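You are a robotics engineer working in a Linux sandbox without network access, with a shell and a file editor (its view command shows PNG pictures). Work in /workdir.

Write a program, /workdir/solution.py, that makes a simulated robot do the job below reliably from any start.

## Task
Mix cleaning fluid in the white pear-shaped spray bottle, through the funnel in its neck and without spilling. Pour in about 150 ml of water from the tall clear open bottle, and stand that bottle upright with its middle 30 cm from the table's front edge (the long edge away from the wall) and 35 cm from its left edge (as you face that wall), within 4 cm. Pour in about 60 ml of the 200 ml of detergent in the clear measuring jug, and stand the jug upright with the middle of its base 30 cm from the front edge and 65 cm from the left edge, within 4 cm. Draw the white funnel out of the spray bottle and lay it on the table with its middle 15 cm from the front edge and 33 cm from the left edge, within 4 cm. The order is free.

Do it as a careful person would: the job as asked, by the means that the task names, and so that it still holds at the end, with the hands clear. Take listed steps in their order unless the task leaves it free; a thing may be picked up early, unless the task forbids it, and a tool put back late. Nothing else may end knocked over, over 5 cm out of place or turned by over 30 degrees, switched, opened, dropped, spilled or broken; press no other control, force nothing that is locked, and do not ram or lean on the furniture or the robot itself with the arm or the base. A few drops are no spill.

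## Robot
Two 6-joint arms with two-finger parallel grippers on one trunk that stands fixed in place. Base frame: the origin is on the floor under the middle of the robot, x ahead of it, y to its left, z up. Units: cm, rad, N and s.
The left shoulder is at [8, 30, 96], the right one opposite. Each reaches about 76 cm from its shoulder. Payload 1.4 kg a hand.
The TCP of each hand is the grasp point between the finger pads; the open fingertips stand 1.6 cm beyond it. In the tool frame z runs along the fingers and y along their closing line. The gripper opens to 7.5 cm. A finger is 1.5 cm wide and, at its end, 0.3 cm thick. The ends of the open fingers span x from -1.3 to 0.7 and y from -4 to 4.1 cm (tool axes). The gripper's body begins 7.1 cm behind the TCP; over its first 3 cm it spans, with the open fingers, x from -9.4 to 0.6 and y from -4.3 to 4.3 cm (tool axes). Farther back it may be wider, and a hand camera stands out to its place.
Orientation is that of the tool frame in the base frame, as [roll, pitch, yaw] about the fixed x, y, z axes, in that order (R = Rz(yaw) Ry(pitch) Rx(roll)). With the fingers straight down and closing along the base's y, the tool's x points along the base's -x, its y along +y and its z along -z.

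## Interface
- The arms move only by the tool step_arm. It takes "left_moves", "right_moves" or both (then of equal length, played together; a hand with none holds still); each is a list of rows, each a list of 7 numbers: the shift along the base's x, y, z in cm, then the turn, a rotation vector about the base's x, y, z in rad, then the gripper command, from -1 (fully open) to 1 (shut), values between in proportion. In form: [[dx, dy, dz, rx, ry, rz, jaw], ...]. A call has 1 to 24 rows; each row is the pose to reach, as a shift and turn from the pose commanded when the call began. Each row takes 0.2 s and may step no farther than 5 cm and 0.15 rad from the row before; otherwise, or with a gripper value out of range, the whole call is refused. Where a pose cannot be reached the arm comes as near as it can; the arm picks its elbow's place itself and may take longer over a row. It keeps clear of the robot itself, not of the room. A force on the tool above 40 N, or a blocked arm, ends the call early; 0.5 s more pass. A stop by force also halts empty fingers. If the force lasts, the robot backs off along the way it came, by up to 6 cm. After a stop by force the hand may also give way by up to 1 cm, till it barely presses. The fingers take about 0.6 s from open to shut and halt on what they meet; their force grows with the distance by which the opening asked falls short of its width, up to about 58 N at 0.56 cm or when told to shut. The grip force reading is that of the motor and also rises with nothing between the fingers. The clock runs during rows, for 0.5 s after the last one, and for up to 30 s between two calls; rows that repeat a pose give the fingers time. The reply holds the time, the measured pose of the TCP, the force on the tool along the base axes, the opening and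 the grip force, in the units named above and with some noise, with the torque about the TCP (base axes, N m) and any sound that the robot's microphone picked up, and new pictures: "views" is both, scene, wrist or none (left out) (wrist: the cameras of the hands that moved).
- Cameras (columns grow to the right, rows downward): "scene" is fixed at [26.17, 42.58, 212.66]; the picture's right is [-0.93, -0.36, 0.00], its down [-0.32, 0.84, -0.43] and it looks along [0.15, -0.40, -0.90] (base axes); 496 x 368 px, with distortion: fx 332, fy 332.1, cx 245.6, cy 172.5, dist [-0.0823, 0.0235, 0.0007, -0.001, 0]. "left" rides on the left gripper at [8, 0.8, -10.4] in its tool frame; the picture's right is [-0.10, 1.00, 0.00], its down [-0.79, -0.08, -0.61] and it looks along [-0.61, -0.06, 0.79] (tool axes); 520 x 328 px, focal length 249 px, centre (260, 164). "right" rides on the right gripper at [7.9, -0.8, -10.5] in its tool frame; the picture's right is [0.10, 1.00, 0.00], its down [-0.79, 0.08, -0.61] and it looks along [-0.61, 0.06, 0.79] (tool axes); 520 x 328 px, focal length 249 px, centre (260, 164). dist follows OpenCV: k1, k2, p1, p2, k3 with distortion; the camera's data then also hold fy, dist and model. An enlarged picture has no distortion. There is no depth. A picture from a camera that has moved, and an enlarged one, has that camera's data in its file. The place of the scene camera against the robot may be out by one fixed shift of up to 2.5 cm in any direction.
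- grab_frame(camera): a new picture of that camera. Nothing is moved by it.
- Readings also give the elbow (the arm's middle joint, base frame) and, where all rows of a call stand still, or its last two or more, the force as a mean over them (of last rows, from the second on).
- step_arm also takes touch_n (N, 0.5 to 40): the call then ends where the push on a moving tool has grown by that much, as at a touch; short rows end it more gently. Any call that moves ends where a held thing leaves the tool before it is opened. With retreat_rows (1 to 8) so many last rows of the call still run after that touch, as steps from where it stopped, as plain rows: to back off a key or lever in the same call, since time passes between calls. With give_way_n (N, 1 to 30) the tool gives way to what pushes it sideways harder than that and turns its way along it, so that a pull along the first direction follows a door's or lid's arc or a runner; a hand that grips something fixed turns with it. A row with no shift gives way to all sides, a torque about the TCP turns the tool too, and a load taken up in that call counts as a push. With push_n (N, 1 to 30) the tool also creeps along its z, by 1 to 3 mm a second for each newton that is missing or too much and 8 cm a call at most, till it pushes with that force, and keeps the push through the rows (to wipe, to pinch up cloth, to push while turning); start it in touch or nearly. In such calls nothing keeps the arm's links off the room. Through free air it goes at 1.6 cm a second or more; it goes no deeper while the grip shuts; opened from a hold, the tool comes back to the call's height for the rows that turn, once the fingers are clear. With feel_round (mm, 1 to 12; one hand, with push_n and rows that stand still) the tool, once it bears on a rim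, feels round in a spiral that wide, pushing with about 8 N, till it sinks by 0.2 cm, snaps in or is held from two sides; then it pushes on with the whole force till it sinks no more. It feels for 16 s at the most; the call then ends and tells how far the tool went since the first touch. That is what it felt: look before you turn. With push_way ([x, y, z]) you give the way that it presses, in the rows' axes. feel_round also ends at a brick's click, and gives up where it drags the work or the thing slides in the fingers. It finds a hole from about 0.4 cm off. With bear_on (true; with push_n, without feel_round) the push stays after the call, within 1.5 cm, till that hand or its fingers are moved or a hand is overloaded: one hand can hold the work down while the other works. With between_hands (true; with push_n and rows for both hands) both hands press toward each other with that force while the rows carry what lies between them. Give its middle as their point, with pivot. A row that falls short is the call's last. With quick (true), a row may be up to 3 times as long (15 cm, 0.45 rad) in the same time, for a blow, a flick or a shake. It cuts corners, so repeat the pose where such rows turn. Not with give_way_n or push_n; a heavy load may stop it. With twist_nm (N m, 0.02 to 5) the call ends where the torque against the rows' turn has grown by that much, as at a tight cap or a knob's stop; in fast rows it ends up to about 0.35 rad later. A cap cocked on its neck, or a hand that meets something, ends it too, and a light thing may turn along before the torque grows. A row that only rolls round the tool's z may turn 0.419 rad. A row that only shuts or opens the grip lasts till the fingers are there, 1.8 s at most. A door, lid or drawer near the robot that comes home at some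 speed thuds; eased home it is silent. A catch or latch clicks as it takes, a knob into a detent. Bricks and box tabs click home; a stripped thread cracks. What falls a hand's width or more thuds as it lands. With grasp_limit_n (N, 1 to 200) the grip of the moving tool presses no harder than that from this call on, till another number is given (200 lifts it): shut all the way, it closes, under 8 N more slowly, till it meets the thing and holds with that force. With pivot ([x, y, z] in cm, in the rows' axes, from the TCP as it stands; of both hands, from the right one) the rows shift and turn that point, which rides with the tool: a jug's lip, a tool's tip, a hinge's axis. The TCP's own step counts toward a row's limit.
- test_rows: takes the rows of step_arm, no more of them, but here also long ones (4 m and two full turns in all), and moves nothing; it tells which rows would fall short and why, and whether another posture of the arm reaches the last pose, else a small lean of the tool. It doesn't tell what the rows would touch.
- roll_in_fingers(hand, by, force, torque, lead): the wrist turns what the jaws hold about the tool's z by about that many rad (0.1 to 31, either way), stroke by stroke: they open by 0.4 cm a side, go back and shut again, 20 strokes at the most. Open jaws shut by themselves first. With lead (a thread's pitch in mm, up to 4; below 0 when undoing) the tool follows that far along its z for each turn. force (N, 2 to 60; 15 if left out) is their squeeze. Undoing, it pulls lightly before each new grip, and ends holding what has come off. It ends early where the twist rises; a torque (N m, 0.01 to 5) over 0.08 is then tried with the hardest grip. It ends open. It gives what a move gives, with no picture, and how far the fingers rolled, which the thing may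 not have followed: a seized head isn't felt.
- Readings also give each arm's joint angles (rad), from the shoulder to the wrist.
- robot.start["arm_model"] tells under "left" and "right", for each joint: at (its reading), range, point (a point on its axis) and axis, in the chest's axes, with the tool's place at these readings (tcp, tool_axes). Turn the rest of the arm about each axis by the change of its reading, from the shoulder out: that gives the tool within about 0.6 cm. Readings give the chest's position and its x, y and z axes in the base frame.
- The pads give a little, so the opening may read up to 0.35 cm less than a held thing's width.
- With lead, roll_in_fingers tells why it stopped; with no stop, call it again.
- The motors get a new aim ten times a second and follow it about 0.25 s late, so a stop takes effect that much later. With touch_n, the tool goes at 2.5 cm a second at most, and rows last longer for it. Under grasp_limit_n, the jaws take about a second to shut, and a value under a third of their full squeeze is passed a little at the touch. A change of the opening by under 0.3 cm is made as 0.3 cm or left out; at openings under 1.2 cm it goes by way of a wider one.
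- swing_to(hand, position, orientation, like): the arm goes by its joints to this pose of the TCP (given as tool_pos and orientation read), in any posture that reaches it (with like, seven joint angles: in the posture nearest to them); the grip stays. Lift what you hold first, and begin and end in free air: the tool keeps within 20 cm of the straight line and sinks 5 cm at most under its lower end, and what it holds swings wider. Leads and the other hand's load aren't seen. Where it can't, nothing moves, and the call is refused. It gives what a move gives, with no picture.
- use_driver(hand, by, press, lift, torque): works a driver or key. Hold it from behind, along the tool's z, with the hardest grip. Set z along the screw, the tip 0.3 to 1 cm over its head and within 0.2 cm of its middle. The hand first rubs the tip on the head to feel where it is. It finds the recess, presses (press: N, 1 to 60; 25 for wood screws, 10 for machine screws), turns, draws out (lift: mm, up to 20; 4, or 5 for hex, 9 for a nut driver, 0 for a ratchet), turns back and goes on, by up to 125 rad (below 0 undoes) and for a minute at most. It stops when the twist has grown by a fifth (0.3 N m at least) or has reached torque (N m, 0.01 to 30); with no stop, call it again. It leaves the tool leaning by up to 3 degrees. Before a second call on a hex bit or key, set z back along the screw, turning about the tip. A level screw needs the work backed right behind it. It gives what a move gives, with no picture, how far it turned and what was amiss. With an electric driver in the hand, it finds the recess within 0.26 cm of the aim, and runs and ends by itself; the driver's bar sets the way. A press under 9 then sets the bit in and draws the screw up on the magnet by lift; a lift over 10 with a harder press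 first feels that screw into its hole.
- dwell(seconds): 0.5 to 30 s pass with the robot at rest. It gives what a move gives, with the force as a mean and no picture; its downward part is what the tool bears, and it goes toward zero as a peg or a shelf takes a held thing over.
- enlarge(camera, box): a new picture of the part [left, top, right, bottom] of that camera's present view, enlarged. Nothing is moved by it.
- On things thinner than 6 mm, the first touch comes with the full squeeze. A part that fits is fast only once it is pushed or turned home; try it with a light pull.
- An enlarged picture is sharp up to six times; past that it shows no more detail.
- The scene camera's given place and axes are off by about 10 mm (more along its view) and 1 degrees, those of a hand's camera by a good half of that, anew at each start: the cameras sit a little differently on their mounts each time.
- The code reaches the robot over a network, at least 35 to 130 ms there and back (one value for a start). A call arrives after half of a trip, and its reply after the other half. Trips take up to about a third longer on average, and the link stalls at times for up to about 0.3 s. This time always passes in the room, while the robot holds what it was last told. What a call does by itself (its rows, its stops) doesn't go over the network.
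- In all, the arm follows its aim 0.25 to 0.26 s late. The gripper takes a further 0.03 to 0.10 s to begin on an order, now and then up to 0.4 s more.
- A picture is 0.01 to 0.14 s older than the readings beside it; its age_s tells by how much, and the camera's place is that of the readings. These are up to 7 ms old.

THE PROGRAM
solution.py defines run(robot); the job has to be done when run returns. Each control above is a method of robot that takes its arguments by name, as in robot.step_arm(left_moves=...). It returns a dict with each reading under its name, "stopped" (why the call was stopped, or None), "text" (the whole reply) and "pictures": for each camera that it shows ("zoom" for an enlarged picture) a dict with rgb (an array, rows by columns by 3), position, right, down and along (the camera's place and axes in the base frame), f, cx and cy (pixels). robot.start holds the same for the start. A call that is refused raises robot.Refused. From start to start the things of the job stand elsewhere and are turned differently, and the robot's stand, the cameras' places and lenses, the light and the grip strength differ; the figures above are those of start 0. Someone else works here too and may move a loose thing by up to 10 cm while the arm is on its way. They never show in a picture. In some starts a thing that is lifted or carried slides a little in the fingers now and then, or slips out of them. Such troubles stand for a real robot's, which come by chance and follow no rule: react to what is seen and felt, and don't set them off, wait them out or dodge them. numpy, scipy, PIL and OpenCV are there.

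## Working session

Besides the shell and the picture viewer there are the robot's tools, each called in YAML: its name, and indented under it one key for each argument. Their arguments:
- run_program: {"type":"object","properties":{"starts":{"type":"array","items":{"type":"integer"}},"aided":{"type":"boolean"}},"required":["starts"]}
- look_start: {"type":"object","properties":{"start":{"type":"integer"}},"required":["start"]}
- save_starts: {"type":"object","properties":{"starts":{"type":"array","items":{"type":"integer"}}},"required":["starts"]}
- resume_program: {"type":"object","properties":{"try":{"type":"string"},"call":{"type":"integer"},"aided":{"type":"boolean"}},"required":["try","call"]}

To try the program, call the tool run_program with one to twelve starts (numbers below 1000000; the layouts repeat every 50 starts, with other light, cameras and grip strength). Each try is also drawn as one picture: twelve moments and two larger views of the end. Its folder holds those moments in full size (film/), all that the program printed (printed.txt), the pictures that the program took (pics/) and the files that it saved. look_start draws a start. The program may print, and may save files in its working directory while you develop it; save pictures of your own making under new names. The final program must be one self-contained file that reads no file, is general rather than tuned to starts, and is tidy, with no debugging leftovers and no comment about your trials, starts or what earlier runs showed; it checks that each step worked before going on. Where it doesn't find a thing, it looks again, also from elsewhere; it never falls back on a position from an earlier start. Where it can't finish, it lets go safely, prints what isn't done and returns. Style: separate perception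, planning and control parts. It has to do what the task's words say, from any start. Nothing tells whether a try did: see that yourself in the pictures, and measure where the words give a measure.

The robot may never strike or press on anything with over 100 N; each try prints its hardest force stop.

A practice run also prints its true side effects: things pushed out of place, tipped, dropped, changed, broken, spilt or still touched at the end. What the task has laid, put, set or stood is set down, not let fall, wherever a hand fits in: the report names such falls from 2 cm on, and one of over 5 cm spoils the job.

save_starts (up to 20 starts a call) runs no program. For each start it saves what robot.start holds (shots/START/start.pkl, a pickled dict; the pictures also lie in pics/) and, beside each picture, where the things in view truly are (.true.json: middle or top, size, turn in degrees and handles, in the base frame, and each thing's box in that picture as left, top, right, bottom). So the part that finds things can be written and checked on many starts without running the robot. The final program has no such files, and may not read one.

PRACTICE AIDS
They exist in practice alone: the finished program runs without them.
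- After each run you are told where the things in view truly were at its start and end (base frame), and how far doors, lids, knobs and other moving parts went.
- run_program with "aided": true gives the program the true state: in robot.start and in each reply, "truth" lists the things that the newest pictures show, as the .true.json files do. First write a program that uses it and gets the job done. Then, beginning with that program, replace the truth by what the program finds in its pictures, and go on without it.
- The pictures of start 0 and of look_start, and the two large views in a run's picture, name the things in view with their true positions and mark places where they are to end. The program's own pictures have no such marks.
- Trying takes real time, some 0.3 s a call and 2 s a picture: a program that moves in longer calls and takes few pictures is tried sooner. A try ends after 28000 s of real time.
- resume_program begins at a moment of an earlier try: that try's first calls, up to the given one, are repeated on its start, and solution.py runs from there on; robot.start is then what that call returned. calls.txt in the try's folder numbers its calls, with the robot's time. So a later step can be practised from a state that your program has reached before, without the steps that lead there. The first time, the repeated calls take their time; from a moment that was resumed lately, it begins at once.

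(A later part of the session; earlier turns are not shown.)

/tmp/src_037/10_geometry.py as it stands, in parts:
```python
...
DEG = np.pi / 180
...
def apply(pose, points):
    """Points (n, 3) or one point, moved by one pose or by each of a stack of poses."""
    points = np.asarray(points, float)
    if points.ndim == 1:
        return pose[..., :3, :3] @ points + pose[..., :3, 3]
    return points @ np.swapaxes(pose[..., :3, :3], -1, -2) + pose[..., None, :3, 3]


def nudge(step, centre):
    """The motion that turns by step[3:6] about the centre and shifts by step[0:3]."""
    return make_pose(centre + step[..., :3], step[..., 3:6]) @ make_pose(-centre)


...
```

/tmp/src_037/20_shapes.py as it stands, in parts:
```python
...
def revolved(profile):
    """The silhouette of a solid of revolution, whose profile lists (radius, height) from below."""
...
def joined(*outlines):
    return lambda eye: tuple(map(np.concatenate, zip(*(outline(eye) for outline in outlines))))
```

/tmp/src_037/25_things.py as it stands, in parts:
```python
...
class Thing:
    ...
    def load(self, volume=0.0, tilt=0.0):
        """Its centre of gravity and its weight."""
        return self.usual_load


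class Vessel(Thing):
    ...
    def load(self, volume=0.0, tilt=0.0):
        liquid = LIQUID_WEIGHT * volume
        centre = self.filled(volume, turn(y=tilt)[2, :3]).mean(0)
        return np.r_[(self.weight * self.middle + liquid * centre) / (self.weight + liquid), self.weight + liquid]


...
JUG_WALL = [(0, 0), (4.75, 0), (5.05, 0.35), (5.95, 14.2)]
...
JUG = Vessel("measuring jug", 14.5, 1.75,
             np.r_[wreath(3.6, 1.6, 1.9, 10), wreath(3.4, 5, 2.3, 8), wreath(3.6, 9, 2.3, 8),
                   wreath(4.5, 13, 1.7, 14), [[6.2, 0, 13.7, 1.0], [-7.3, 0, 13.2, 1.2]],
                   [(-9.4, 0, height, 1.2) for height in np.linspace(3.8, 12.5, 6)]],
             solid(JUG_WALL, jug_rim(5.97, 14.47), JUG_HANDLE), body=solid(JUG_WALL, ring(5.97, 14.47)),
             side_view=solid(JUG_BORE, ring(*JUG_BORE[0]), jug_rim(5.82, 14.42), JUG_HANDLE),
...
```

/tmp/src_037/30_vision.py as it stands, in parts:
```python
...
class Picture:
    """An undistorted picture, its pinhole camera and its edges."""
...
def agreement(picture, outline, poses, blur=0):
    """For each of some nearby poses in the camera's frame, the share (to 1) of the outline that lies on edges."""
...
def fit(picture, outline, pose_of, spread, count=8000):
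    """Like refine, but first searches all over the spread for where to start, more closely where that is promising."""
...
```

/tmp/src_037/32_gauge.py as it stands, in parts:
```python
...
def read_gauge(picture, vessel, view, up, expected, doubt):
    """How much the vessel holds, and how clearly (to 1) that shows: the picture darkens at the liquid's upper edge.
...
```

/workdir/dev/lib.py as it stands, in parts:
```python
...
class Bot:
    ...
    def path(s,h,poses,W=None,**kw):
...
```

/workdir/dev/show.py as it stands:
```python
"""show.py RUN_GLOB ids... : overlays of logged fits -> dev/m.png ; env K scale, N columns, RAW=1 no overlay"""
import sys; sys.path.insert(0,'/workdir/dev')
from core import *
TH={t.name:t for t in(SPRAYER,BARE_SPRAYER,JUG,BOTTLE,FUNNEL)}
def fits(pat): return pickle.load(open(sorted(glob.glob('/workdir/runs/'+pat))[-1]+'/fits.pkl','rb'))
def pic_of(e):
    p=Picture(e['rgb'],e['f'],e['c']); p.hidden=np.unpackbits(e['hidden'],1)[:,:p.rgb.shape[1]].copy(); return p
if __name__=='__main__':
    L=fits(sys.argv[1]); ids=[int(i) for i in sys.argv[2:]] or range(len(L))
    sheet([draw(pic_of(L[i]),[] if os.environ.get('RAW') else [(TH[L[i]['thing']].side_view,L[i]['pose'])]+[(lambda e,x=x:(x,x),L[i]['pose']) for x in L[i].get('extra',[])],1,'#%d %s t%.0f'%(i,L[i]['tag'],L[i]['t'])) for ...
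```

View /workdir/dev/m.png

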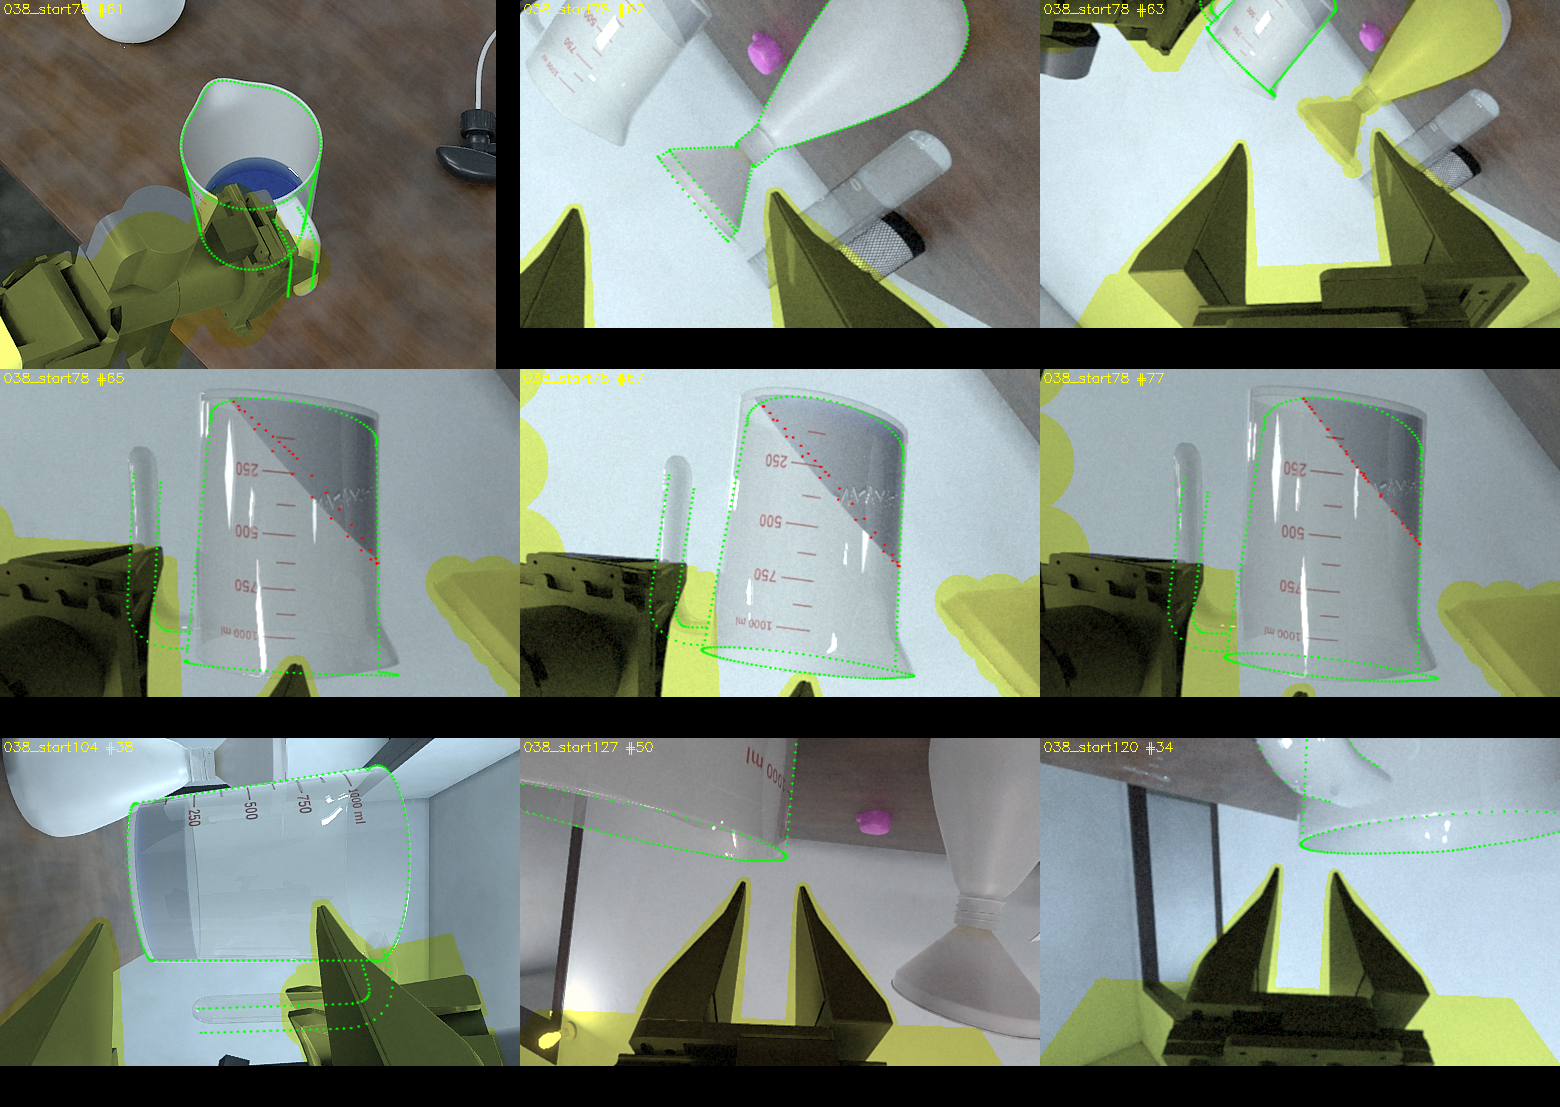

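```bash
cd /workdir/dev && cat sh.py; cat > t_jug.py <<'P'
import sys; sys.path.insert(0,'/workdir/dev')
from core import *
import glob
def pic(e):
    p=Picture(e['rgb'],e['f'],e['c']); p.hidden=np.unpackbits(e['hidden'],1)[:,:e['rgb'].shape[1]].copy(); return p
def one(d):
    L=pickle.load(open(d+'/fits.pkl','rb')); G=[(i,e) for i,e in enumerate(L) if 'gauge' in e and e['thing']=='measuring jug']; o=d[-12:]
    for i,e in (G[0],G[-1]):
        p=pic(e); view,up,ex,db=e['gauge']; q0=agreement(p,JUG.side_view,view[None])[0]; v0=read_gauge(p,JUG,view,up,ex,db)[0]
        f=lambda s:view@nudge(s,JUG.middle)
        x,q=fit(p,JUG.side_view,f,np.array([1,2.5,1,3*DEG,3*DEG,4*DEG])); v2=f(x); up2=v2[:3,:3].T@view[:3,:3]@up
        dist=lambda v:np.linalg.norm(apply(v,JUG.middle))
        o+=' | #%d q%.2f>%.2f v%.0f>%.0f d%.0f%+.1f'%(i,q0,q,v0,read_gauge(p,JUG,v2,up2,ex,db)[0],dist(view),dist(v2)-dist(view))
    return o
if __name__=='__main__':
    from multiprocessing import Pool
    print(*Pool(os.cpu_count()).map(one,sorted(glob.glob('/workdir/runs/03[2378]_start*'))),sep='\n')
P
time python t_jug.py
```

```text
import sys; sys.path.insert(0,'/workdir/dev')
from show import *
ims=[]
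for a in sys.argv[1:]:
    pat,ids=a.split(':'); L=fits(pat); ids=[int(i) for i in ids.split(',')]
    ims+=[draw(pic_of(L[i]),[] if os.environ.get('RAW') else [(TH[L[i]['thing']].side_view,L[i]['pose'])]+[(lambda e,x=x:(x,x),L[i]['pose']) for x in L[i].get('extra',[])],1,'%s #%d'%(pat,i)) for i in ids]
sheet(ims,int(os.environ.get('N',3)),k=float(os.environ.get('K',1)))
/032_start21 | #44 q0.74>0.80 v202>202 d44+0.0 | #62 q0.75>0.81 v145>144 d43+0.0
/032_start28 | #49 q0.74>0.73 v206>207 d40-0.0 | #59 q0.73>0.72 v148>148 d40+0.0
/032_start29 | #88 q0.68>0.73 v200>204 d39+0.1 | #96 q0.71>0.70 v141>141 d40+0.0
/032_start33 | #45 q0.64>0.64 v199>199 d34-0.0 | #53 q0.60>0.61 v140>139 d34-0.1
/032_start34 | #59 q0.78>0.80 v206>206 d30-0.1 | #67 q0.78>0.78 v147>148 d30+0.0
/032_start35 | #50 q0.76>0.80 v230>204 d41-1.1 | #62 q0.63>0.78 v170>154 d40-1.2
/033_start28 | #48 q0.73>0.73 v209>210 d41+0.0 | #58 q0.75>0.74 v152>151 d40-0.0
/033_start36 | #50 q0.70>0.72 v204>196 d47-0.3 | #58 q0.71>0.71 v148>148 d47-0.0
/033_start37 | #47 q0.83>0.84 v206>206 d39-0.0 | #57 q0.82>0.81 v147>147 d39+0.0
/033_start38 | #50 q0.82>0.82 v204>204 d41+0.0 | #60 q0.82>0.83 v146>152 d41+0.3
/033_start39 | #45 q0.83>0.83 v199>199 d40-0.0 | #55 q0.81>0.81 v137>137 d40-0.0
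037_start100 | #38 q0.79>0.79 v202>200 d45+0.0 | #46 q0.82>0.82 v143>143 d44-0.0
037_start102 | #43 q0.76>0.80 v201>201 d46-0.0 | #53 q0.77>0.82 v134>137 d45+0.3
037_start103 | #39 q0.70>0.73 v206>205 d32-0.1 | #49 q0.71>0.74 v148>146 d32-0.1
037_start105 | #47 q0.75>0.76 v207>207 d33+0.0 | #56 q0.75>0.75 v149>150 d33+0.0
037_start106 | #39 q0.67>0.72 v204>201 d41-0.1 | #47 q0.73>0.73 v144>144 d41-0.0
037_start108 | #49 q0.77>0.77 v203>204 d40+0.0 | #57 q0.78>0.77 v146>145 d39-0.0
037_start109 | #48 q0.72>0.73 v201>201 d32-0.0 | #56 q0.74>0.74 v143>143 d32+0.0
037_start111 | #50 q0.73>0.80 v200>191 d44-0.4 | #58 q0.72>0.77 v141>160 d44-0.7
037_start112 | #48 q0.69>0.74 v200>197 d42-0.1 | #56 q0.72>0.73 v143>142 d42-0.1
037_start114 | #40 q0.83>0.83 v208>206 d38-0.0 | #50 q0.78>0.78 v146>147 d38+0.0
037_start115 | #58 q0.78>0.78 v207>207 d43+0.0 | #66 q0.83>0.84 v150>150 d42-0.0
037_start117 | #44 q0.83>0.83 v202>200 d41-0.0 | #54 q0.81>0.81 v143>143 d42-0.0
038_start104 | #40 q0.77>0.78 v191>192 d32-0.0 | #50 q0.77>0.80 v129>129 d33+0.0
038_start109 | #37 q0.75>0.75 v201>201 d31+0.0 | #45 q0.72>0.73 v145>145 d32+0.0
038_start118 | #39 q0.77>0.77 v197>197 d32+0.0 | #49 q0.74>0.74 v136>136 d32+0.0
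038_start120 | #42 q0.84>0.83 v205>205 d40-0.0 | #52 q0.81>0.80 v144>147 d41+0.1
038_start123 | #56 q0.73>0.73 v206>211 d42+0.1 | #66 q0.70>0.73 v148>147 d42+0.0
038_start124 | #38 q0.71>0.78 v201>202 d38-0.2 | #48 q0.74>0.74 v143>143 d38-0.1
038_start125 | #44 q0.77>0.77 v202>203 d40+0.0 | #54 q0.78>0.78 v141>141 d39+0.0
038_start126 | #45 q0.80>0.80 v202>202 d44+0.0 | #53 q0.80>0.82 v145>162 d43+1.0
038_start127 | #61 q0.76>0.76 v202>201 d42-0.0 | #69 q0.74>0.74 v144>144 d42-0.0
038_start130 | #53 q0.74>0.74 v203>203 d41+0.0 | #61 q0.77>0.76 v145>143 d41-0.1
/038_start61 | #46 q0.72>0.72 v204>204 d47+0.0 | #58 q0.70>0.70 v143>143 d47-0.0
/038_start78 | #65 q0.41>0.62 v175>207 d38+0.1 | #77 q0.33>0.37 v102>118 d38+0.1
real	0m54.484s
user	1m40.725s
sys	0m3.172s
```

```bash
cd /workdir/dev && RAW=1 N=3 python sh.py 032_start35:50,62 037_start111:50,58 038_start126:53 038_start78:77; cat > t_jug2.py <<'P'
from t_jug import *
M={'A':JUG.side_view,'B':joined(JUG.side_view,revolved(JUG_WALL))}
def two(d):
    L=pickle.load(open(d+'/fits.pkl','rb')); G=[e for e in L if 'gauge' in e and e['thing']=='measuring jug']; R={k:[] for k in ['0',*M]}
    for e in G:
        p=pic(e); view,up,ex,db=e['gauge']; R['0'].append((read_gauge(p,JUG,view,up,ex,db)[0],agreement(p,JUG.side_view,view[None])[0]))
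        f=lambda s:view@nudge(s,JUG.middle)
        for k,m in M.items():
            x,q=fit(p,m,f,np.array([.5,1,.5,2*DEG,2*DEG,3*DEG]),3000); v2=f(x); up2=v2[:3,:3].T@view[:3,:3]@up
            R[k].append((read_gauge(p,JUG,v2,up2,ex,db)[0],q))
    return d[-12:],{k:np.array(v) for k,v in R.items()}
if __name__=='__main__':
    from multiprocessing import Pool
    for d,R in Pool(os.cpu_count()).map(two,sorted(glob.glob('/workdir/runs/03[2378]_start*'))):
        print(d,'%.0f q%.2f'%(R['0'][0,0],R['0'][:,1].min()),*['| %s q%.2f '%(k,R[k][:,1].min())+' '.join('%+.0f'%x for x in R[k][:,0]-R['0'][:,0]) for k in M])
P
time python t_jug2.py
```

```text
/032_start21 202 q0.74 | A q0.80 -0 -1 +7 +0 -1 | B q0.72 -7 -9 -8 -8 -6
/032_start28 206 q0.72 | A q0.72 +0 +0 +1 +1 +0 +0 | B q0.64 -0 +0 +1 +1 +0 +0
/032_start29 200 q0.68 | A q0.71 +4 -0 +2 +2 +2 | B q0.62 -9 +0 +1 +3 +0
/032_start33 199 q0.60 | A q0.60 -0 -0 +0 -11 -6 | B q0.59 -0 +0 +0 -11 -6
/032_start34 206 q0.78 | A q0.78 +1 +0 +0 +0 +0 | B q0.78 -0 -0 -0 -0 -1
/032_start35 230 q0.63 | A q0.70 +1 -16 -14 -16 -14 | B q0.63 -2 -2 -25 +1 +2
/033_start28 209 q0.73 | A q0.71 +1 +1 -1 +0 +0 -0 | B q0.63 +1 +1 +0 +2 +0 +0
/033_start36 204 q0.70 | A q0.69 -2 -0 +1 +1 +0 | B q0.59 +0 -0 +1 +1 +1
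/033_start37 206 q0.82 | A q0.81 -0 +0 +0 +0 +0 +0 | B q0.72 -8 +2 +1 +1 +1 -12
/033_start38 204 q0.82 | A q0.82 -0 +7 +5 -0 +8 +6 | B q0.72 -6 +3 -8 +7 +8 -8
/033_start39 199 q0.81 | A q0.81 -1 -0 +0 +0 -0 -1 | B q0.73 -6 -7 -8 -7 +16 +12
037_start100 202 q0.79 | A q0.79 -1 -0 -0 -0 +0 | B q0.69 +5 -6 -10 -0 -0
037_start102 201 q0.76 | A q0.80 +0 +1 -1 -1 -2 +3 | B q0.75 +4 -7 -8 +1 -10 -5
037_start103 206 q0.70 | A q0.71 -0 -0 +1 +0 -0 +0 | B q0.71 -1 -0 -1 -0 -0 -2
037_start105 207 q0.74 | A q0.74 +0 -0 -0 -0 +1 | B q0.68 +2 -0 -1 -1 +0
037_start106 204 q0.67 | A q0.71 -3 +0 -0 +0 +0 | B q0.60 -0 -1 -0 -0 -0
037_start108 203 q0.77 | A q0.77 +1 -0 -0 -1 -1 | B q0.68 -0 -1 -0 -1 -0
037_start109 201 q0.72 | A q0.72 +0 -0 +0 -0 +0 | B q0.67 +2 +1 +1 +2 +2
037_start111 200 q0.72 | A q0.75 +0 +2 +3 +5 +3 | B q0.70 +4 +3 -11 +6 +5
037_start112 200 q0.69 | A q0.72 -0 -2 -1 -1 -1 | B q0.61 -8 -0 -1 -1 -2
037_start114 208 q0.77 | A q0.77 -1 +0 +1 +0 +1 +0 | B q0.68 -1 +1 -0 +1 +1 +1
037_start115 207 q0.78 | A q0.78 +0 +0 +0 +9 +0 | B q0.74 +1 +7 +9 +9 +8
037_start117 202 q0.80 | A q0.80 -2 -2 -0 +0 -0 -0 | B q0.70 -2 -2 +0 -8 +2 +0
038_start104 191 q0.77 | A q0.78 +1 -0 -0 +1 -0 +0 | B q0.75 +1 -0 -0 +0 -0 +0
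038_start109 201 q0.72 | A q0.72 +0 +0 +2 +1 +0 | B q0.73 +2 +0 +2 -0 -0
038_start118 197 q0.73 | A q0.74 +0 +1 +0 +0 +0 +0 | B q0.71 -0 +0 -0 -0 +0 -0
038_start120 205 q0.80 | A q0.80 -0 -0 +2 -0 -2 -0 | B q0.69 -8 +1 +2 +1 -1 +5
038_start123 206 q0.68 | A q0.71 +4 +1 -2 +1 +6 -2 | B q0.66 +12 +1 +0 -2 -5 +3
038_start124 201 q0.71 | A q0.74 -5 +1 +2 +2 +2 +1 | B q0.61 -12 +9 -9 +5 +5 -11
038_start125 202 q0.77 | A q0.76 +1 +1 +1 +0 +1 +0 | B q0.68 +1 +0 -0 +0 +0 +0
038_start126 202 q0.80 | A q0.80 -0 -0 -1 -0 -0 | B q0.73 -2 +20 -8 +0 +17
038_start127 202 q0.73 | A q0.74 -0 +0 +0 +0 +0 | B q0.65 -8 -9 -12 -13 -12
038_start130 203 q0.74 | A q0.74 +0 -3 -0 -1 -0 | B q0.63 -0 -2 -2 -3 -2
/038_start61 204 q0.70 | A q0.70 -0 -0 -0 -0 -0 | B q0.62 -0 -0 -0 -1 -1
/038_start78 175 q0.33 | A q0.37 +15 +9 +9 +9 +9 +12 +16 | B q0.41 +6 -2 -6 -2 -2 -5 +8
real	3m1.052s
user	5m40.561s
sys	0m4.878s
```

View /workdir/dev/m.png

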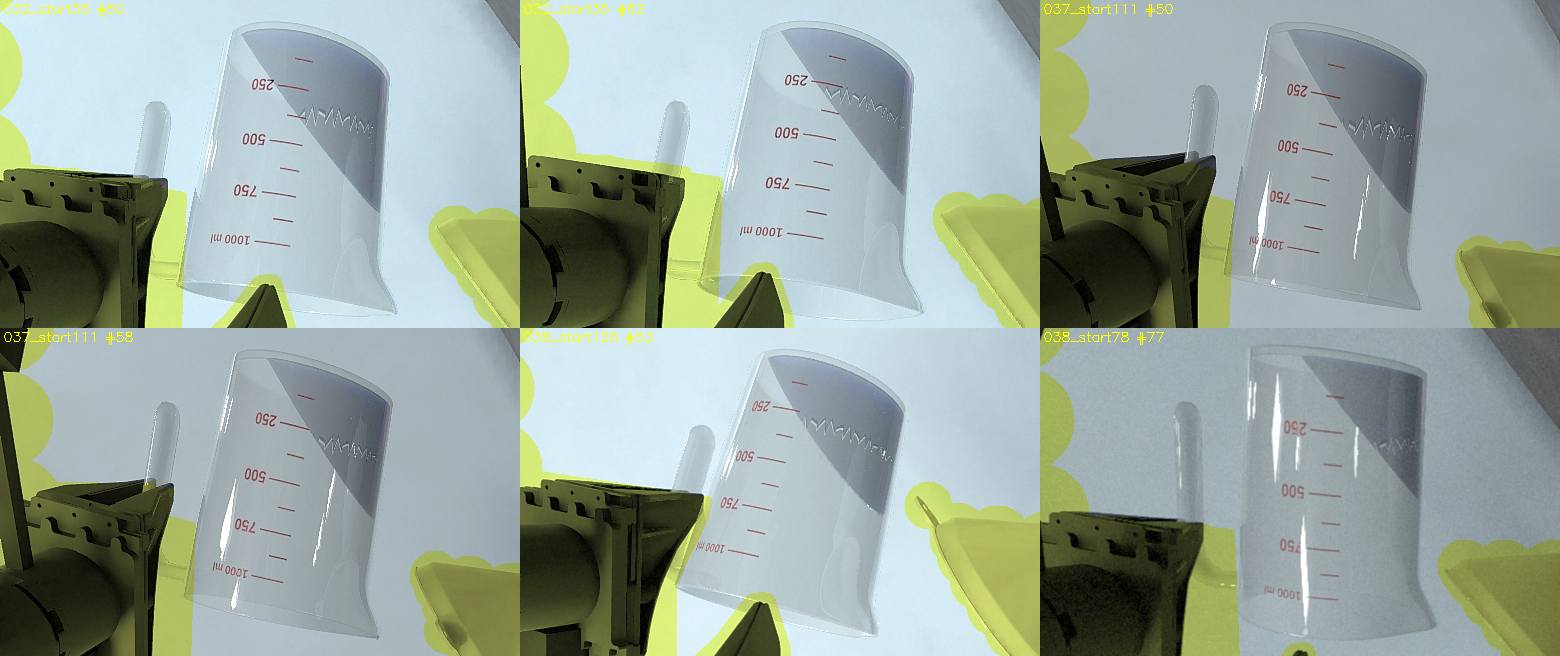

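```bash
cd /workdir/dev; wc -l src/*.py; cat src/38_world.py src/32_gauge.py
```

```text
   134 src/10_geometry.py
    85 src/20_shapes.py
   179 src/25_things.py
   102 src/27_robot.py
   181 src/30_vision.py
    37 src/32_gauge.py
    90 src/34_scene.py
    58 src/36_handcam.py
   220 src/38_world.py
   359 src/50_planning.py
    66 src/55_dose.py
   238 src/60_control.py
   287 src/70_handling.py
   147 src/80_job.py
  2183 total
# ----------------------------------------------------------------------------------------------
# Perception: where everything is
#
# Places are kept in the scene camera's frame. Each arm has a bias that leads from its readings to
# that frame; it is renewed whenever the hand's camera sees a thing whose place is known.
# ----------------------------------------------------------------------------------------------

# Fits better than these are trusted.
SURE = {SPRAYER: 0.62, BARE_SPRAYER: 0.55, JUG: 0.55, BOTTLE: 0.42, FUNNEL: 0.7}
SURE_FROM_HAND = 0.36
CLEARLY_BETTER = 0.06   # a fit has to be this much better than what is believed to replace it


class World:
    """The table, the things on it, and the looks that keep their places up to date."""

    def __init__(self, link, arms):
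        self.scene = SceneCamera(link)
        self.arms = arms
        self.table = None
        self.places = {}                        # the poses of the things that are not in a hand
        self.clutter = np.zeros((0, 4))
        self.blind_spots = np.zeros((0, 3))     # places from which a hand's camera failed to see
        self.doubted = False                    # whether the first look from a hand has been put off once

    def balls(self, *but):
        """Balls that fill the things and the arms, but for those named."""
        places = {**self.places, **{arm.held: arm.held_place for arm in self.arms if arm.held}}
        parts = [place_balls(place, thing.balls) for thing, place in places.items() if thing not in but]
        return np.concatenate([np.zeros((0, 4)), *parts, *(arm.balls() for arm in self.arms if arm not in but)])

    def _hide_others(self, picture, camera, point, *but):
        """Leaves out of the picture whatever is in front of the point."""
        balls = place_balls(inverse(camera), self.balls(*but) + [0, 0, 0, 0.4])
        picture.hide_balls(balls[np.linalg.norm(balls[:, :3], axis=1) < np.linalg.norm(point - camera[:3, 3])])

    def _free_spots(self, thing):
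        """All spots on the near part of the table that no other thing takes."""
        spots = apply(self.table, lattice(np.arange(1, 50, 0.5), np.arange(-110, -2, 0.5), [0]))[:, :2]
        for other, place in self.places.items():
            if other is not thing:
                spots = spots[np.linalg.norm(spots - apply(place, other.middle)[:2], axis=1) > 6]
        return spots

    # From the scene camera

    def survey(self, things):
        """Looks the whole table over for these things; returns those that were not seen."""
        panorama, camera = self.scene.panorama(), self.scene.pose
        if self.table is None:
            self.table, camera = self.scene.find_table(panorama), self.scene.pose
        unseen = []
        for thing in things:
            panorama.hide_balls(place_balls(inverse(camera), self.balls(thing)))
            if not self.refresh(thing, find_on_table(panorama, camera, thing, self._free_spots(thing))[0]):
                unseen.append(thing)
        panorama.hide_balls(place_balls(inverse(camera), self.balls() + [0, 0, 0, 2.5]))
        self.clutter = self.scene.find_clutter(panorama, self.table)
        return unseen

    def _close_up(self, thing, place, reach):
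        picture = self.scene.close_up(apply(place, thing.middle), 14 + reach)
        self._hide_others(picture, self.scene.pose, place[:3, 3], thing)
        return picture

    def refresh(self, thing, guess=None):
        """Looks closely for a thing at a guessed place, or where it was and around there; tells whether it was seen."""
        known, guess = guess is None, self.places[thing] if guess is None else guess
        camera, middle = self.scene.pose, apply(guess, thing.middle)[:2]
        picture, view = self._close_up(thing, guess, 2), inverse(camera) @ guess
        share = share_shown(picture, thing.outline, view)
        if share < 0.35:
            return False
        place, quality = find_on_table(picture, camera, thing, middle + lattice(span(2, 0.35), span(2, 0.35)))
        if quality > SURE[thing]:
            self.places[thing] = self._least_change(picture, thing, place, quality, share) if known else place
            return True
        if not known or share < 0.6:
            return False
        picture = self._close_up(thing, guess, 12)
        picture.hide_balls(place_balls(inverse(camera), self.balls(thing)))
        place, quality = find_on_table(picture, camera, thing, middle + lattice(span(12, 0.35), span(12, 0.35)))
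        return quality > 0.8 * SURE[thing] and self.refresh(thing, place)

    def _least_change(self, picture, thing, seen, quality, share):
        """A thing is believed to have shifted or turned only if enough of it shows, and that fits clearly better."""
        old, view = self.places[thing], inverse(self.scene.pose)
        shifted, far = make_pose((seen - old)[:3, 3]) @ old, moved(seen, old) > 1.2
        for place, least_share, margin in ((old, 0.8, CLEARLY_BETTER), (shifted, 0.97, 0.04)):
            hidden = share < least_share and not far
            if hidden or quality < agreement_near(picture, thing.outline, view @ place, thing.middle) + margin:
                return place
        return shifted if thing.round else seen

    def find_drop(self, arm):
        """How much lower than expected the thing hangs that an arm has just lifted."""
        thing, place = arm.held, arm.held_place
        picture, view = self._close_up(thing, place, 2), inverse(self.scene.pose)
        drops = np.arange(0, LIFT + 2, 0.75)
        fits = [refine(picture, thing.outline, lambda step: view @ nudge(step, arm.pose[:3, 3]) @ lower,
                       np.zeros(6), [0.35, 0.35, 0.6] + [2 * DEG] * 3, (7, 5, 3, 2))
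                for lower in shift(z=-drops) @ place]
        best = np.argmax([quality for _, quality in fits] - CLEARLY_BETTER * (drops > 1))
        return drops[best] - fits[best][0][2]

    def check_still(self):
        """Makes sure that nothing on the table has moved; returns the things that were seen."""
        before = dict(self.places)
        seen = [thing for thing in before if self.refresh(thing)]
        for thing in seen:
            if not close_to(self.places[thing], before[thing], 1.5, 10 * DEG):
                raise Moved(f"the {thing.name} has moved")
        return seen

    # From the hands

    def search(self, arm, thing):
        """Looks the table over from a hand, which first takes its bearings from what is known."""
        for landmark in set(self.places) - {thing}:
            with suppress(Trouble):
                self.sight(arm, landmark)
        picture = arm.camera.look(arm.opening)
        picture.hide_balls(place_balls(inverse(arm.eye), self.balls(thing, arm)))
        place, quality = find_on_table(picture, arm.eye, thing, self._free_spots(thing))
        found = quality > SURE_FROM_HAND + 0.16
        if found:
            self.places[thing] = place
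        return found

    def _fit_from(self, arm, thing, pose_of, spread, enlarged):
        """Fits unknowns to what a hand's camera shows of the thing. Also tells whether they clearly differ from 0."""
        expected = pose_of(np.zeros(len(spread)))

        def cleared(picture):
            self._hide_others(picture, arm.eye, apply(arm.eye @ expected, thing.middle), thing, arm)
            for holder in self.arms:
                for corners in gripper_blocks(holder.opening) * (holder.held is thing and holder is not arm):
                    picture.hide(apply(inverse(arm.eye) @ holder.pose, corners), 2)
            return picture

        picture = cleared(arm.camera.look(arm.opening))
        values, quality = fit(picture, thing.side_view, pose_of, spread)
        if quality < SURE_FROM_HAND:
            self.blind_spots = np.r_[self.blind_spots, [arm.eye[:3, 3]]]
            raise Trouble(f"the {arm.side} hand does not see the {thing.name}")
        if enlarged:
            picture = cleared(arm.camera.close_up(arm.opening, place_balls(pose_of(values), thing.balls)))
            values, quality = refine(picture, thing.side_view, pose_of, values, spread, (8, 5, 3, 3, 2))
        return values, quality > agreement_near(picture, thing.side_view, expected, thing.middle) + CLEARLY_BETTER

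    def sight(self, arm, thing, enlarged=False):
        """Looks at a thing on the table from the hand; returns how far it was from where the arm expected it."""
        expected = inverse(arm.pose) @ self.places[thing]
        confirmed = thing in self.check_still()
        place, reading = self.places[thing], arm.reading
        tied = any(each.sighted_at is not None for each in self.arms)
        if not (tied or confirmed or self.doubted):     # the first look cannot tell a moved thing from a bias
            self.doubted = True
            raise Moved(f"the scene camera does not show the {thing.name} where it was")
        fresh = arm.sighted_at is not None and close_to(reading, arm.sighted_at, 14, 25 * DEG)
        bias = arm.bias * np.r_[1, 1, [1 if fresh else 0.7] * 4]
        spread = np.r_[[1.0 if tied else 2.5] * 2, 0.35 if fresh else 0.5,
                       np.array([3, 3, 2]) * (0.45 if fresh else 1) * DEG, 2 * DEG]
        lever = reading[:3, 3] - apply(reading, WRIST)      # most of the play lies in the wrist

        def change(values):
            return np.concatenate([values[..., :3] + np.cross(values[..., 3:6], lever), values[..., 3:6]], -1)

        def pose_of(values):
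            hand = nudge(bias + change(values), reading[:3, 3]) @ reading
            return inverse(hand @ arm.camera.mount) @ place @ turn(z=values[..., 6])

        values, _ = self._fit_from(arm, thing, pose_of, spread, enlarged)
        drift = values[:3] * [1, 1, 0] * (tied and not confirmed)
        self.places[thing] = make_pose(-drift) @ place @ turn(z=values[6])
        arm.bias, arm.sighted_at = bias + change(values) - np.r_[drift, 0, 0, 0], reading
        for other in self.arms:
            if other.sighted_at is None:
                other.bias[:2] = arm.bias[:2]
        surprise = moved(inverse(arm.pose) @ self.places[thing], expected)
        if fresh and surprise > 2.5:
            raise Moved(f"the {thing.name} is not where it was")
        return surprise

    def check_seen(self, arm, thing):
        """Makes sure that a thing is still where this hand, which has not moved, last saw it."""
        self.check_still()
        view = inverse(arm.eye) @ self.places[thing]
        values, changed = self._fit_from(arm, thing, lambda step: view @ nudge(step, thing.middle),
                                         [1, 1, 0.1] + [0.3 * DEG] * 3, False)
        if changed and np.linalg.norm(values[:3]) > 0.7:
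            raise Moved(f"the {thing.name} has moved")

    def sight_held(self, arm):
        """Looks from the hand at how the thing lies in its fingers."""
        view, hold = inverse(arm.hold @ arm.camera.mount), arm.hold
        values, changed = self._fit_from(arm, arm.held, lambda step: view @ nudge(step, hold[:3, 3]),
                                         [0.5] * 3 + [5 * DEG] * 3, False)
        if changed:
            arm.hold = inverse(nudge(values, hold[:3, 3])) @ hold

    def watch(self, watcher, arm, play, slide=1.6):
        """The pose of the held thing as the other hand sees it, and whether that clearly is not the expected one.

        It may be turned by about the play, and may have slid about this far.
        """
        place, centre = arm.held_place, arm.hold[:3, 3]
        view = inverse(watcher.eye) @ place
        values, changed = self._fit_from(watcher, arm.held, lambda step: view @ nudge(step, centre),
                                         [0.8, 0.8, slide, play, play, play], True)
        return place @ nudge(values, centre), changed

    @staticmethod
    def gauge(viewer, vessel, place, expected, doubt):
        """What the vessel holds, by the latest picture of the viewer's camera."""
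        volume, clearness = read_gauge(viewer.camera.latest, vessel, inverse(viewer.eye) @ place, place[2, :3],
                                       expected, doubt)
        if clearness < 0.62:
            raise Trouble(f"the level in the {vessel.name} does not show")
        return volume
def without_print(picture, width):
    """The picture's shades (as logarithms) without strokes and glints of up to this many pixels across."""
    brush = cv2.getStructuringElement(cv2.MORPH_ELLIPSE, (int(width) | 1,) * 2)
    shades = np.log(cv2.GaussianBlur(picture.rgb.mean(2), (0, 0), 0.8) + 5)
    return cv2.morphologyEx(cv2.morphologyEx(shades, cv2.MORPH_CLOSE, brush), cv2.MORPH_OPEN, brush)


def read_gauge(picture, vessel, view, up, expected, doubt):
    """How much the vessel holds, and how clearly (to 1) that shows: the picture darkens at the liquid's upper edge.

    view is the vessel's pose in the camera's frame; up is given in the vessel's frame.
    """
    step, eye = 0.025, inverse(view)[:3, 3]
    low, high = (vessel.filled(max(expected + 3 * side * doubt, 20), up)[-1] for side in (-1, 1))
    offsets = span((high - low) @ up / 2 + 0.5, step)
    middle = vessel.waterlines((low + high) @ up / 2, up)[0].mean(0)
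    shades = without_print(picture, 0.4 * picture.focal / np.linalg.norm(eye - middle))
    readings = []
    for lean in make_pose(rotvec=span(5 * DEG, 1 * DEG)[:, None] * unit(eye - middle)):
        normal = apply(lean, up)
        levels = middle @ normal + offsets
        lines = vessel.waterlines(levels, normal)
        pixels = picture.project(apply(view, lines))
        facing = dot(np.cross(np.gradient(lines, axis=1), normal), unit(eye - lines))
        widths = np.maximum(facing * np.sign(levels - eye @ normal)[:, None], 0)
        shown = widths * picture.shows(pixels)
        strip = sample(shades, pixels)
        sharp, broad = (ndimage.gaussian_filter1d(strip, blur, axis=0, order=1) * blur for blur in (3, 12))
        rise = (np.tanh(sharp / 0.03) + np.tanh(broad / 0.04)) / 2
        clearness = (rise * shown).sum(1) / (0.7 * shown.sum(1) + 0.3 * widths.sum(1) + 1e-6)
        volumes = np.interp(levels, levels[::8], [vessel.volume_under(level, normal) for level in levels[::8]])
        merits = clearness - 0.02 * ((volumes - expected) / doubt) ** 2
        readings.append(np.c_[merits, volumes, clearness])
    merits, volumes, clearness = np.concatenate(readings).T
    best = merits.argmax()
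    weights = np.exp((merits - merits[best]) / 0.03) * (np.abs(volumes - volumes[best]) < 8)
    return float(np.average(volumes, weights=weights)), float(clearness[best])
```

```bash
cd /workdir/dev; cat src/80_job.py
```

```text
# ----------------------------------------------------------------------------------------------
# The job
# ----------------------------------------------------------------------------------------------

GOALS = {BOTTLE: (30, 35), JUG: (30, 65), FUNNEL: (15, 33)}     # from the table's front and left edges
NEAR_ENOUGH = 3.2
TRIES = 9


class Job:
    """The steps in their order, each tried again from what is seen until it has worked."""

    def __init__(self, robot):
        self.hands = Hands(Link(robot))
        self.world = self.hands.world
        self.doses = {BOTTLE: Dose(BOTTLE, "water", 150), JUG: Dose(JUG, "detergent", 60)}
        self.origins = {}       # where each thing was last taken from
        self.placed = set()     # the things that were seen at their goals

    def goal(self, thing):
        front, left = GOALS[thing]
        return apply(self.world.table, (front, -left, 0))

    def undone(self):
        return ([f"pouring the {dose.name}" for dose in self.doses.values() if not dose.done]
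                + [f"putting the {thing.name} in its place" for thing in GOALS if thing not in self.placed])

    def due(self):
        """The things that there is something to do with now."""
        vessels = [vessel for vessel, dose in self.doses.items() if not dose.done or vessel not in self.placed]
        poured = all(dose.done for dose in self.doses.values())
        return vessels + [FUNNEL] * (poured and FUNNEL not in self.placed)

    def carry_out(self):
        self.hands.get_ready()
        for thing in self.world.survey([SPRAYER, JUG, BOTTLE]):
            self.hands.locate(thing)
        failures = dict.fromkeys(GOALS, 0)
        while self.due():
            thing = min(self.due(), key=lambda each: failures[each] // 2)
            if failures[thing] >= TRIES or any(arm.held for arm in self.hands.arms):
                raise Trouble(f"the {thing.name} could not be dealt with")
            try:
                self.serve(thing)
            except Trouble as trouble:
                print(f"Trying again, as {trouble}.")
                failures[thing] += 1
                self.free_hands()
            if not self.due():
                self.free_hands()
                for each in GOALS:
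                    self.check_place(each)

    def serve(self, thing):
        """Does what is left to do with one thing."""
        to_pour = thing in self.doses and not self.doses[thing].done
        if not to_pour and thing in self.world.places and self.check_place(thing):
            return
        self.placed.discard(thing)
        arm = self.fetch_funnel() if thing is FUNNEL else self.fetch_vessel(thing)
        if to_pour:
            despite_moves(lambda: Pour(self.hands, arm, self.doses[thing]).run())
        despite_moves(lambda: self.hands.put(arm, self.goal(thing)))
        self.hands.park(arm)
        if not self.check_place(thing):
            raise Trouble(f"the {thing.name} is off its place")

    def check_place(self, thing):
        self.placed.discard(thing)
        self.hands.locate(thing)
        middle = apply(self.world.places[thing], FUNNEL_MIDDLE if thing is FUNNEL else thing.middle)
        if np.linalg.norm((middle - self.goal(thing))[:2]) < NEAR_ENOUGH:
            self.placed.add(thing)
        return thing in self.placed

    def fetch_vessel(self, vessel):
        """Lifts the vessel with a grip fit for pouring, after turning it where that is needed; returns the arm."""
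        hands, dose = self.hands, self.doses[vessel]
        for _ in range(4):
            hands.locate(vessel)
            choice = plan_vessel(self.world, vessel, None if dose.done else dose.kept, self.goal(vessel))
            self.origins[vessel] = hands.take(vessel, choice)[:3, 3]
            hands.lift(choice.arm, dose.volume)
            if choice.target is None:
                return choice.arm
            hands.leave(choice.arm, choice.target)
        raise Trouble(f"the {vessel.name} does not come round")

    def fetch_funnel(self):
        """Draws the funnel out of the spray bottle, or lifts it from the table; returns the arm."""
        hands, world = self.hands, self.world
        if SPRAYER not in world.places and world.refresh(SPRAYER, world.places[BARE_SPRAYER]):
            del world.places[BARE_SPRAYER]
        if SPRAYER in world.places:
            hands.locate(SPRAYER)
            choice = cheapest(draw_choices(world, self.goal(FUNNEL)), "draw the funnel")
            hands.draw_out(choice.arm, hands.take(FUNNEL, choice, SPRAYER), choice.target)
        else:
            hands.locate(FUNNEL)
            choice = cheapest(pick_up_choices(world, self.goal(FUNNEL)), "pick the funnel up")
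            self.origins[FUNNEL] = apply(hands.take(FUNNEL, choice), FUNNEL_MIDDLE)
            hands.lift(choice.arm)
        return choice.arm

    def free_hands(self):
        """Empties the hands and parks the arms."""
        for arm in sorted(self.hands.arms, key=lambda each: each.held is not None):
            for step in (self.put_away, self.hands.back_off, self.hands.park):
                with suppress(Trouble):
                    step(arm)

    def put_away(self, arm):
        """Puts down what a hand holds: where it came from, at its goal or wherever there is room.

        An arm that is stopped on the way is not sent on; it puts the thing down right beneath it.
        """
        if arm.held:
            spares = apply(self.world.table, lattice([12, 22], np.arange(-15, -90, -15), [0]))
            spots = [self.origins.get(arm.held, self.goal(arm.held)), self.goal(arm.held), *spares]
            for limit, spot in product((TOO_RISKY, np.inf), spots):
                try:
                    return self.hands.put(arm, spot, limit)
                except Trouble as trouble:
                    if isinstance(trouble, Stopped) or not arm.held:
                        break
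        if arm.held:
            self.hands.put(arm, arm.held_place[:3, 3], np.inf)


def despite_moves(step):
    """Does a step, and does it anew when a thing is found to have moved."""
    for _ in range(3):
        with suppress(Moved):
            return step()
    return step()


def run(robot):
    job = Job(robot)
    try:
        job.carry_out()
    except Trouble as trouble:
        print(f"Giving up, as {trouble}.")
        job.free_hands()
    for dose in job.doses.values():
        print(f"Poured about {dose.poured:.0f} ml of {dose.name}.")
    print("Not done: " + ", ".join(job.undone()) + "." if job.undone() else "All done.")
```

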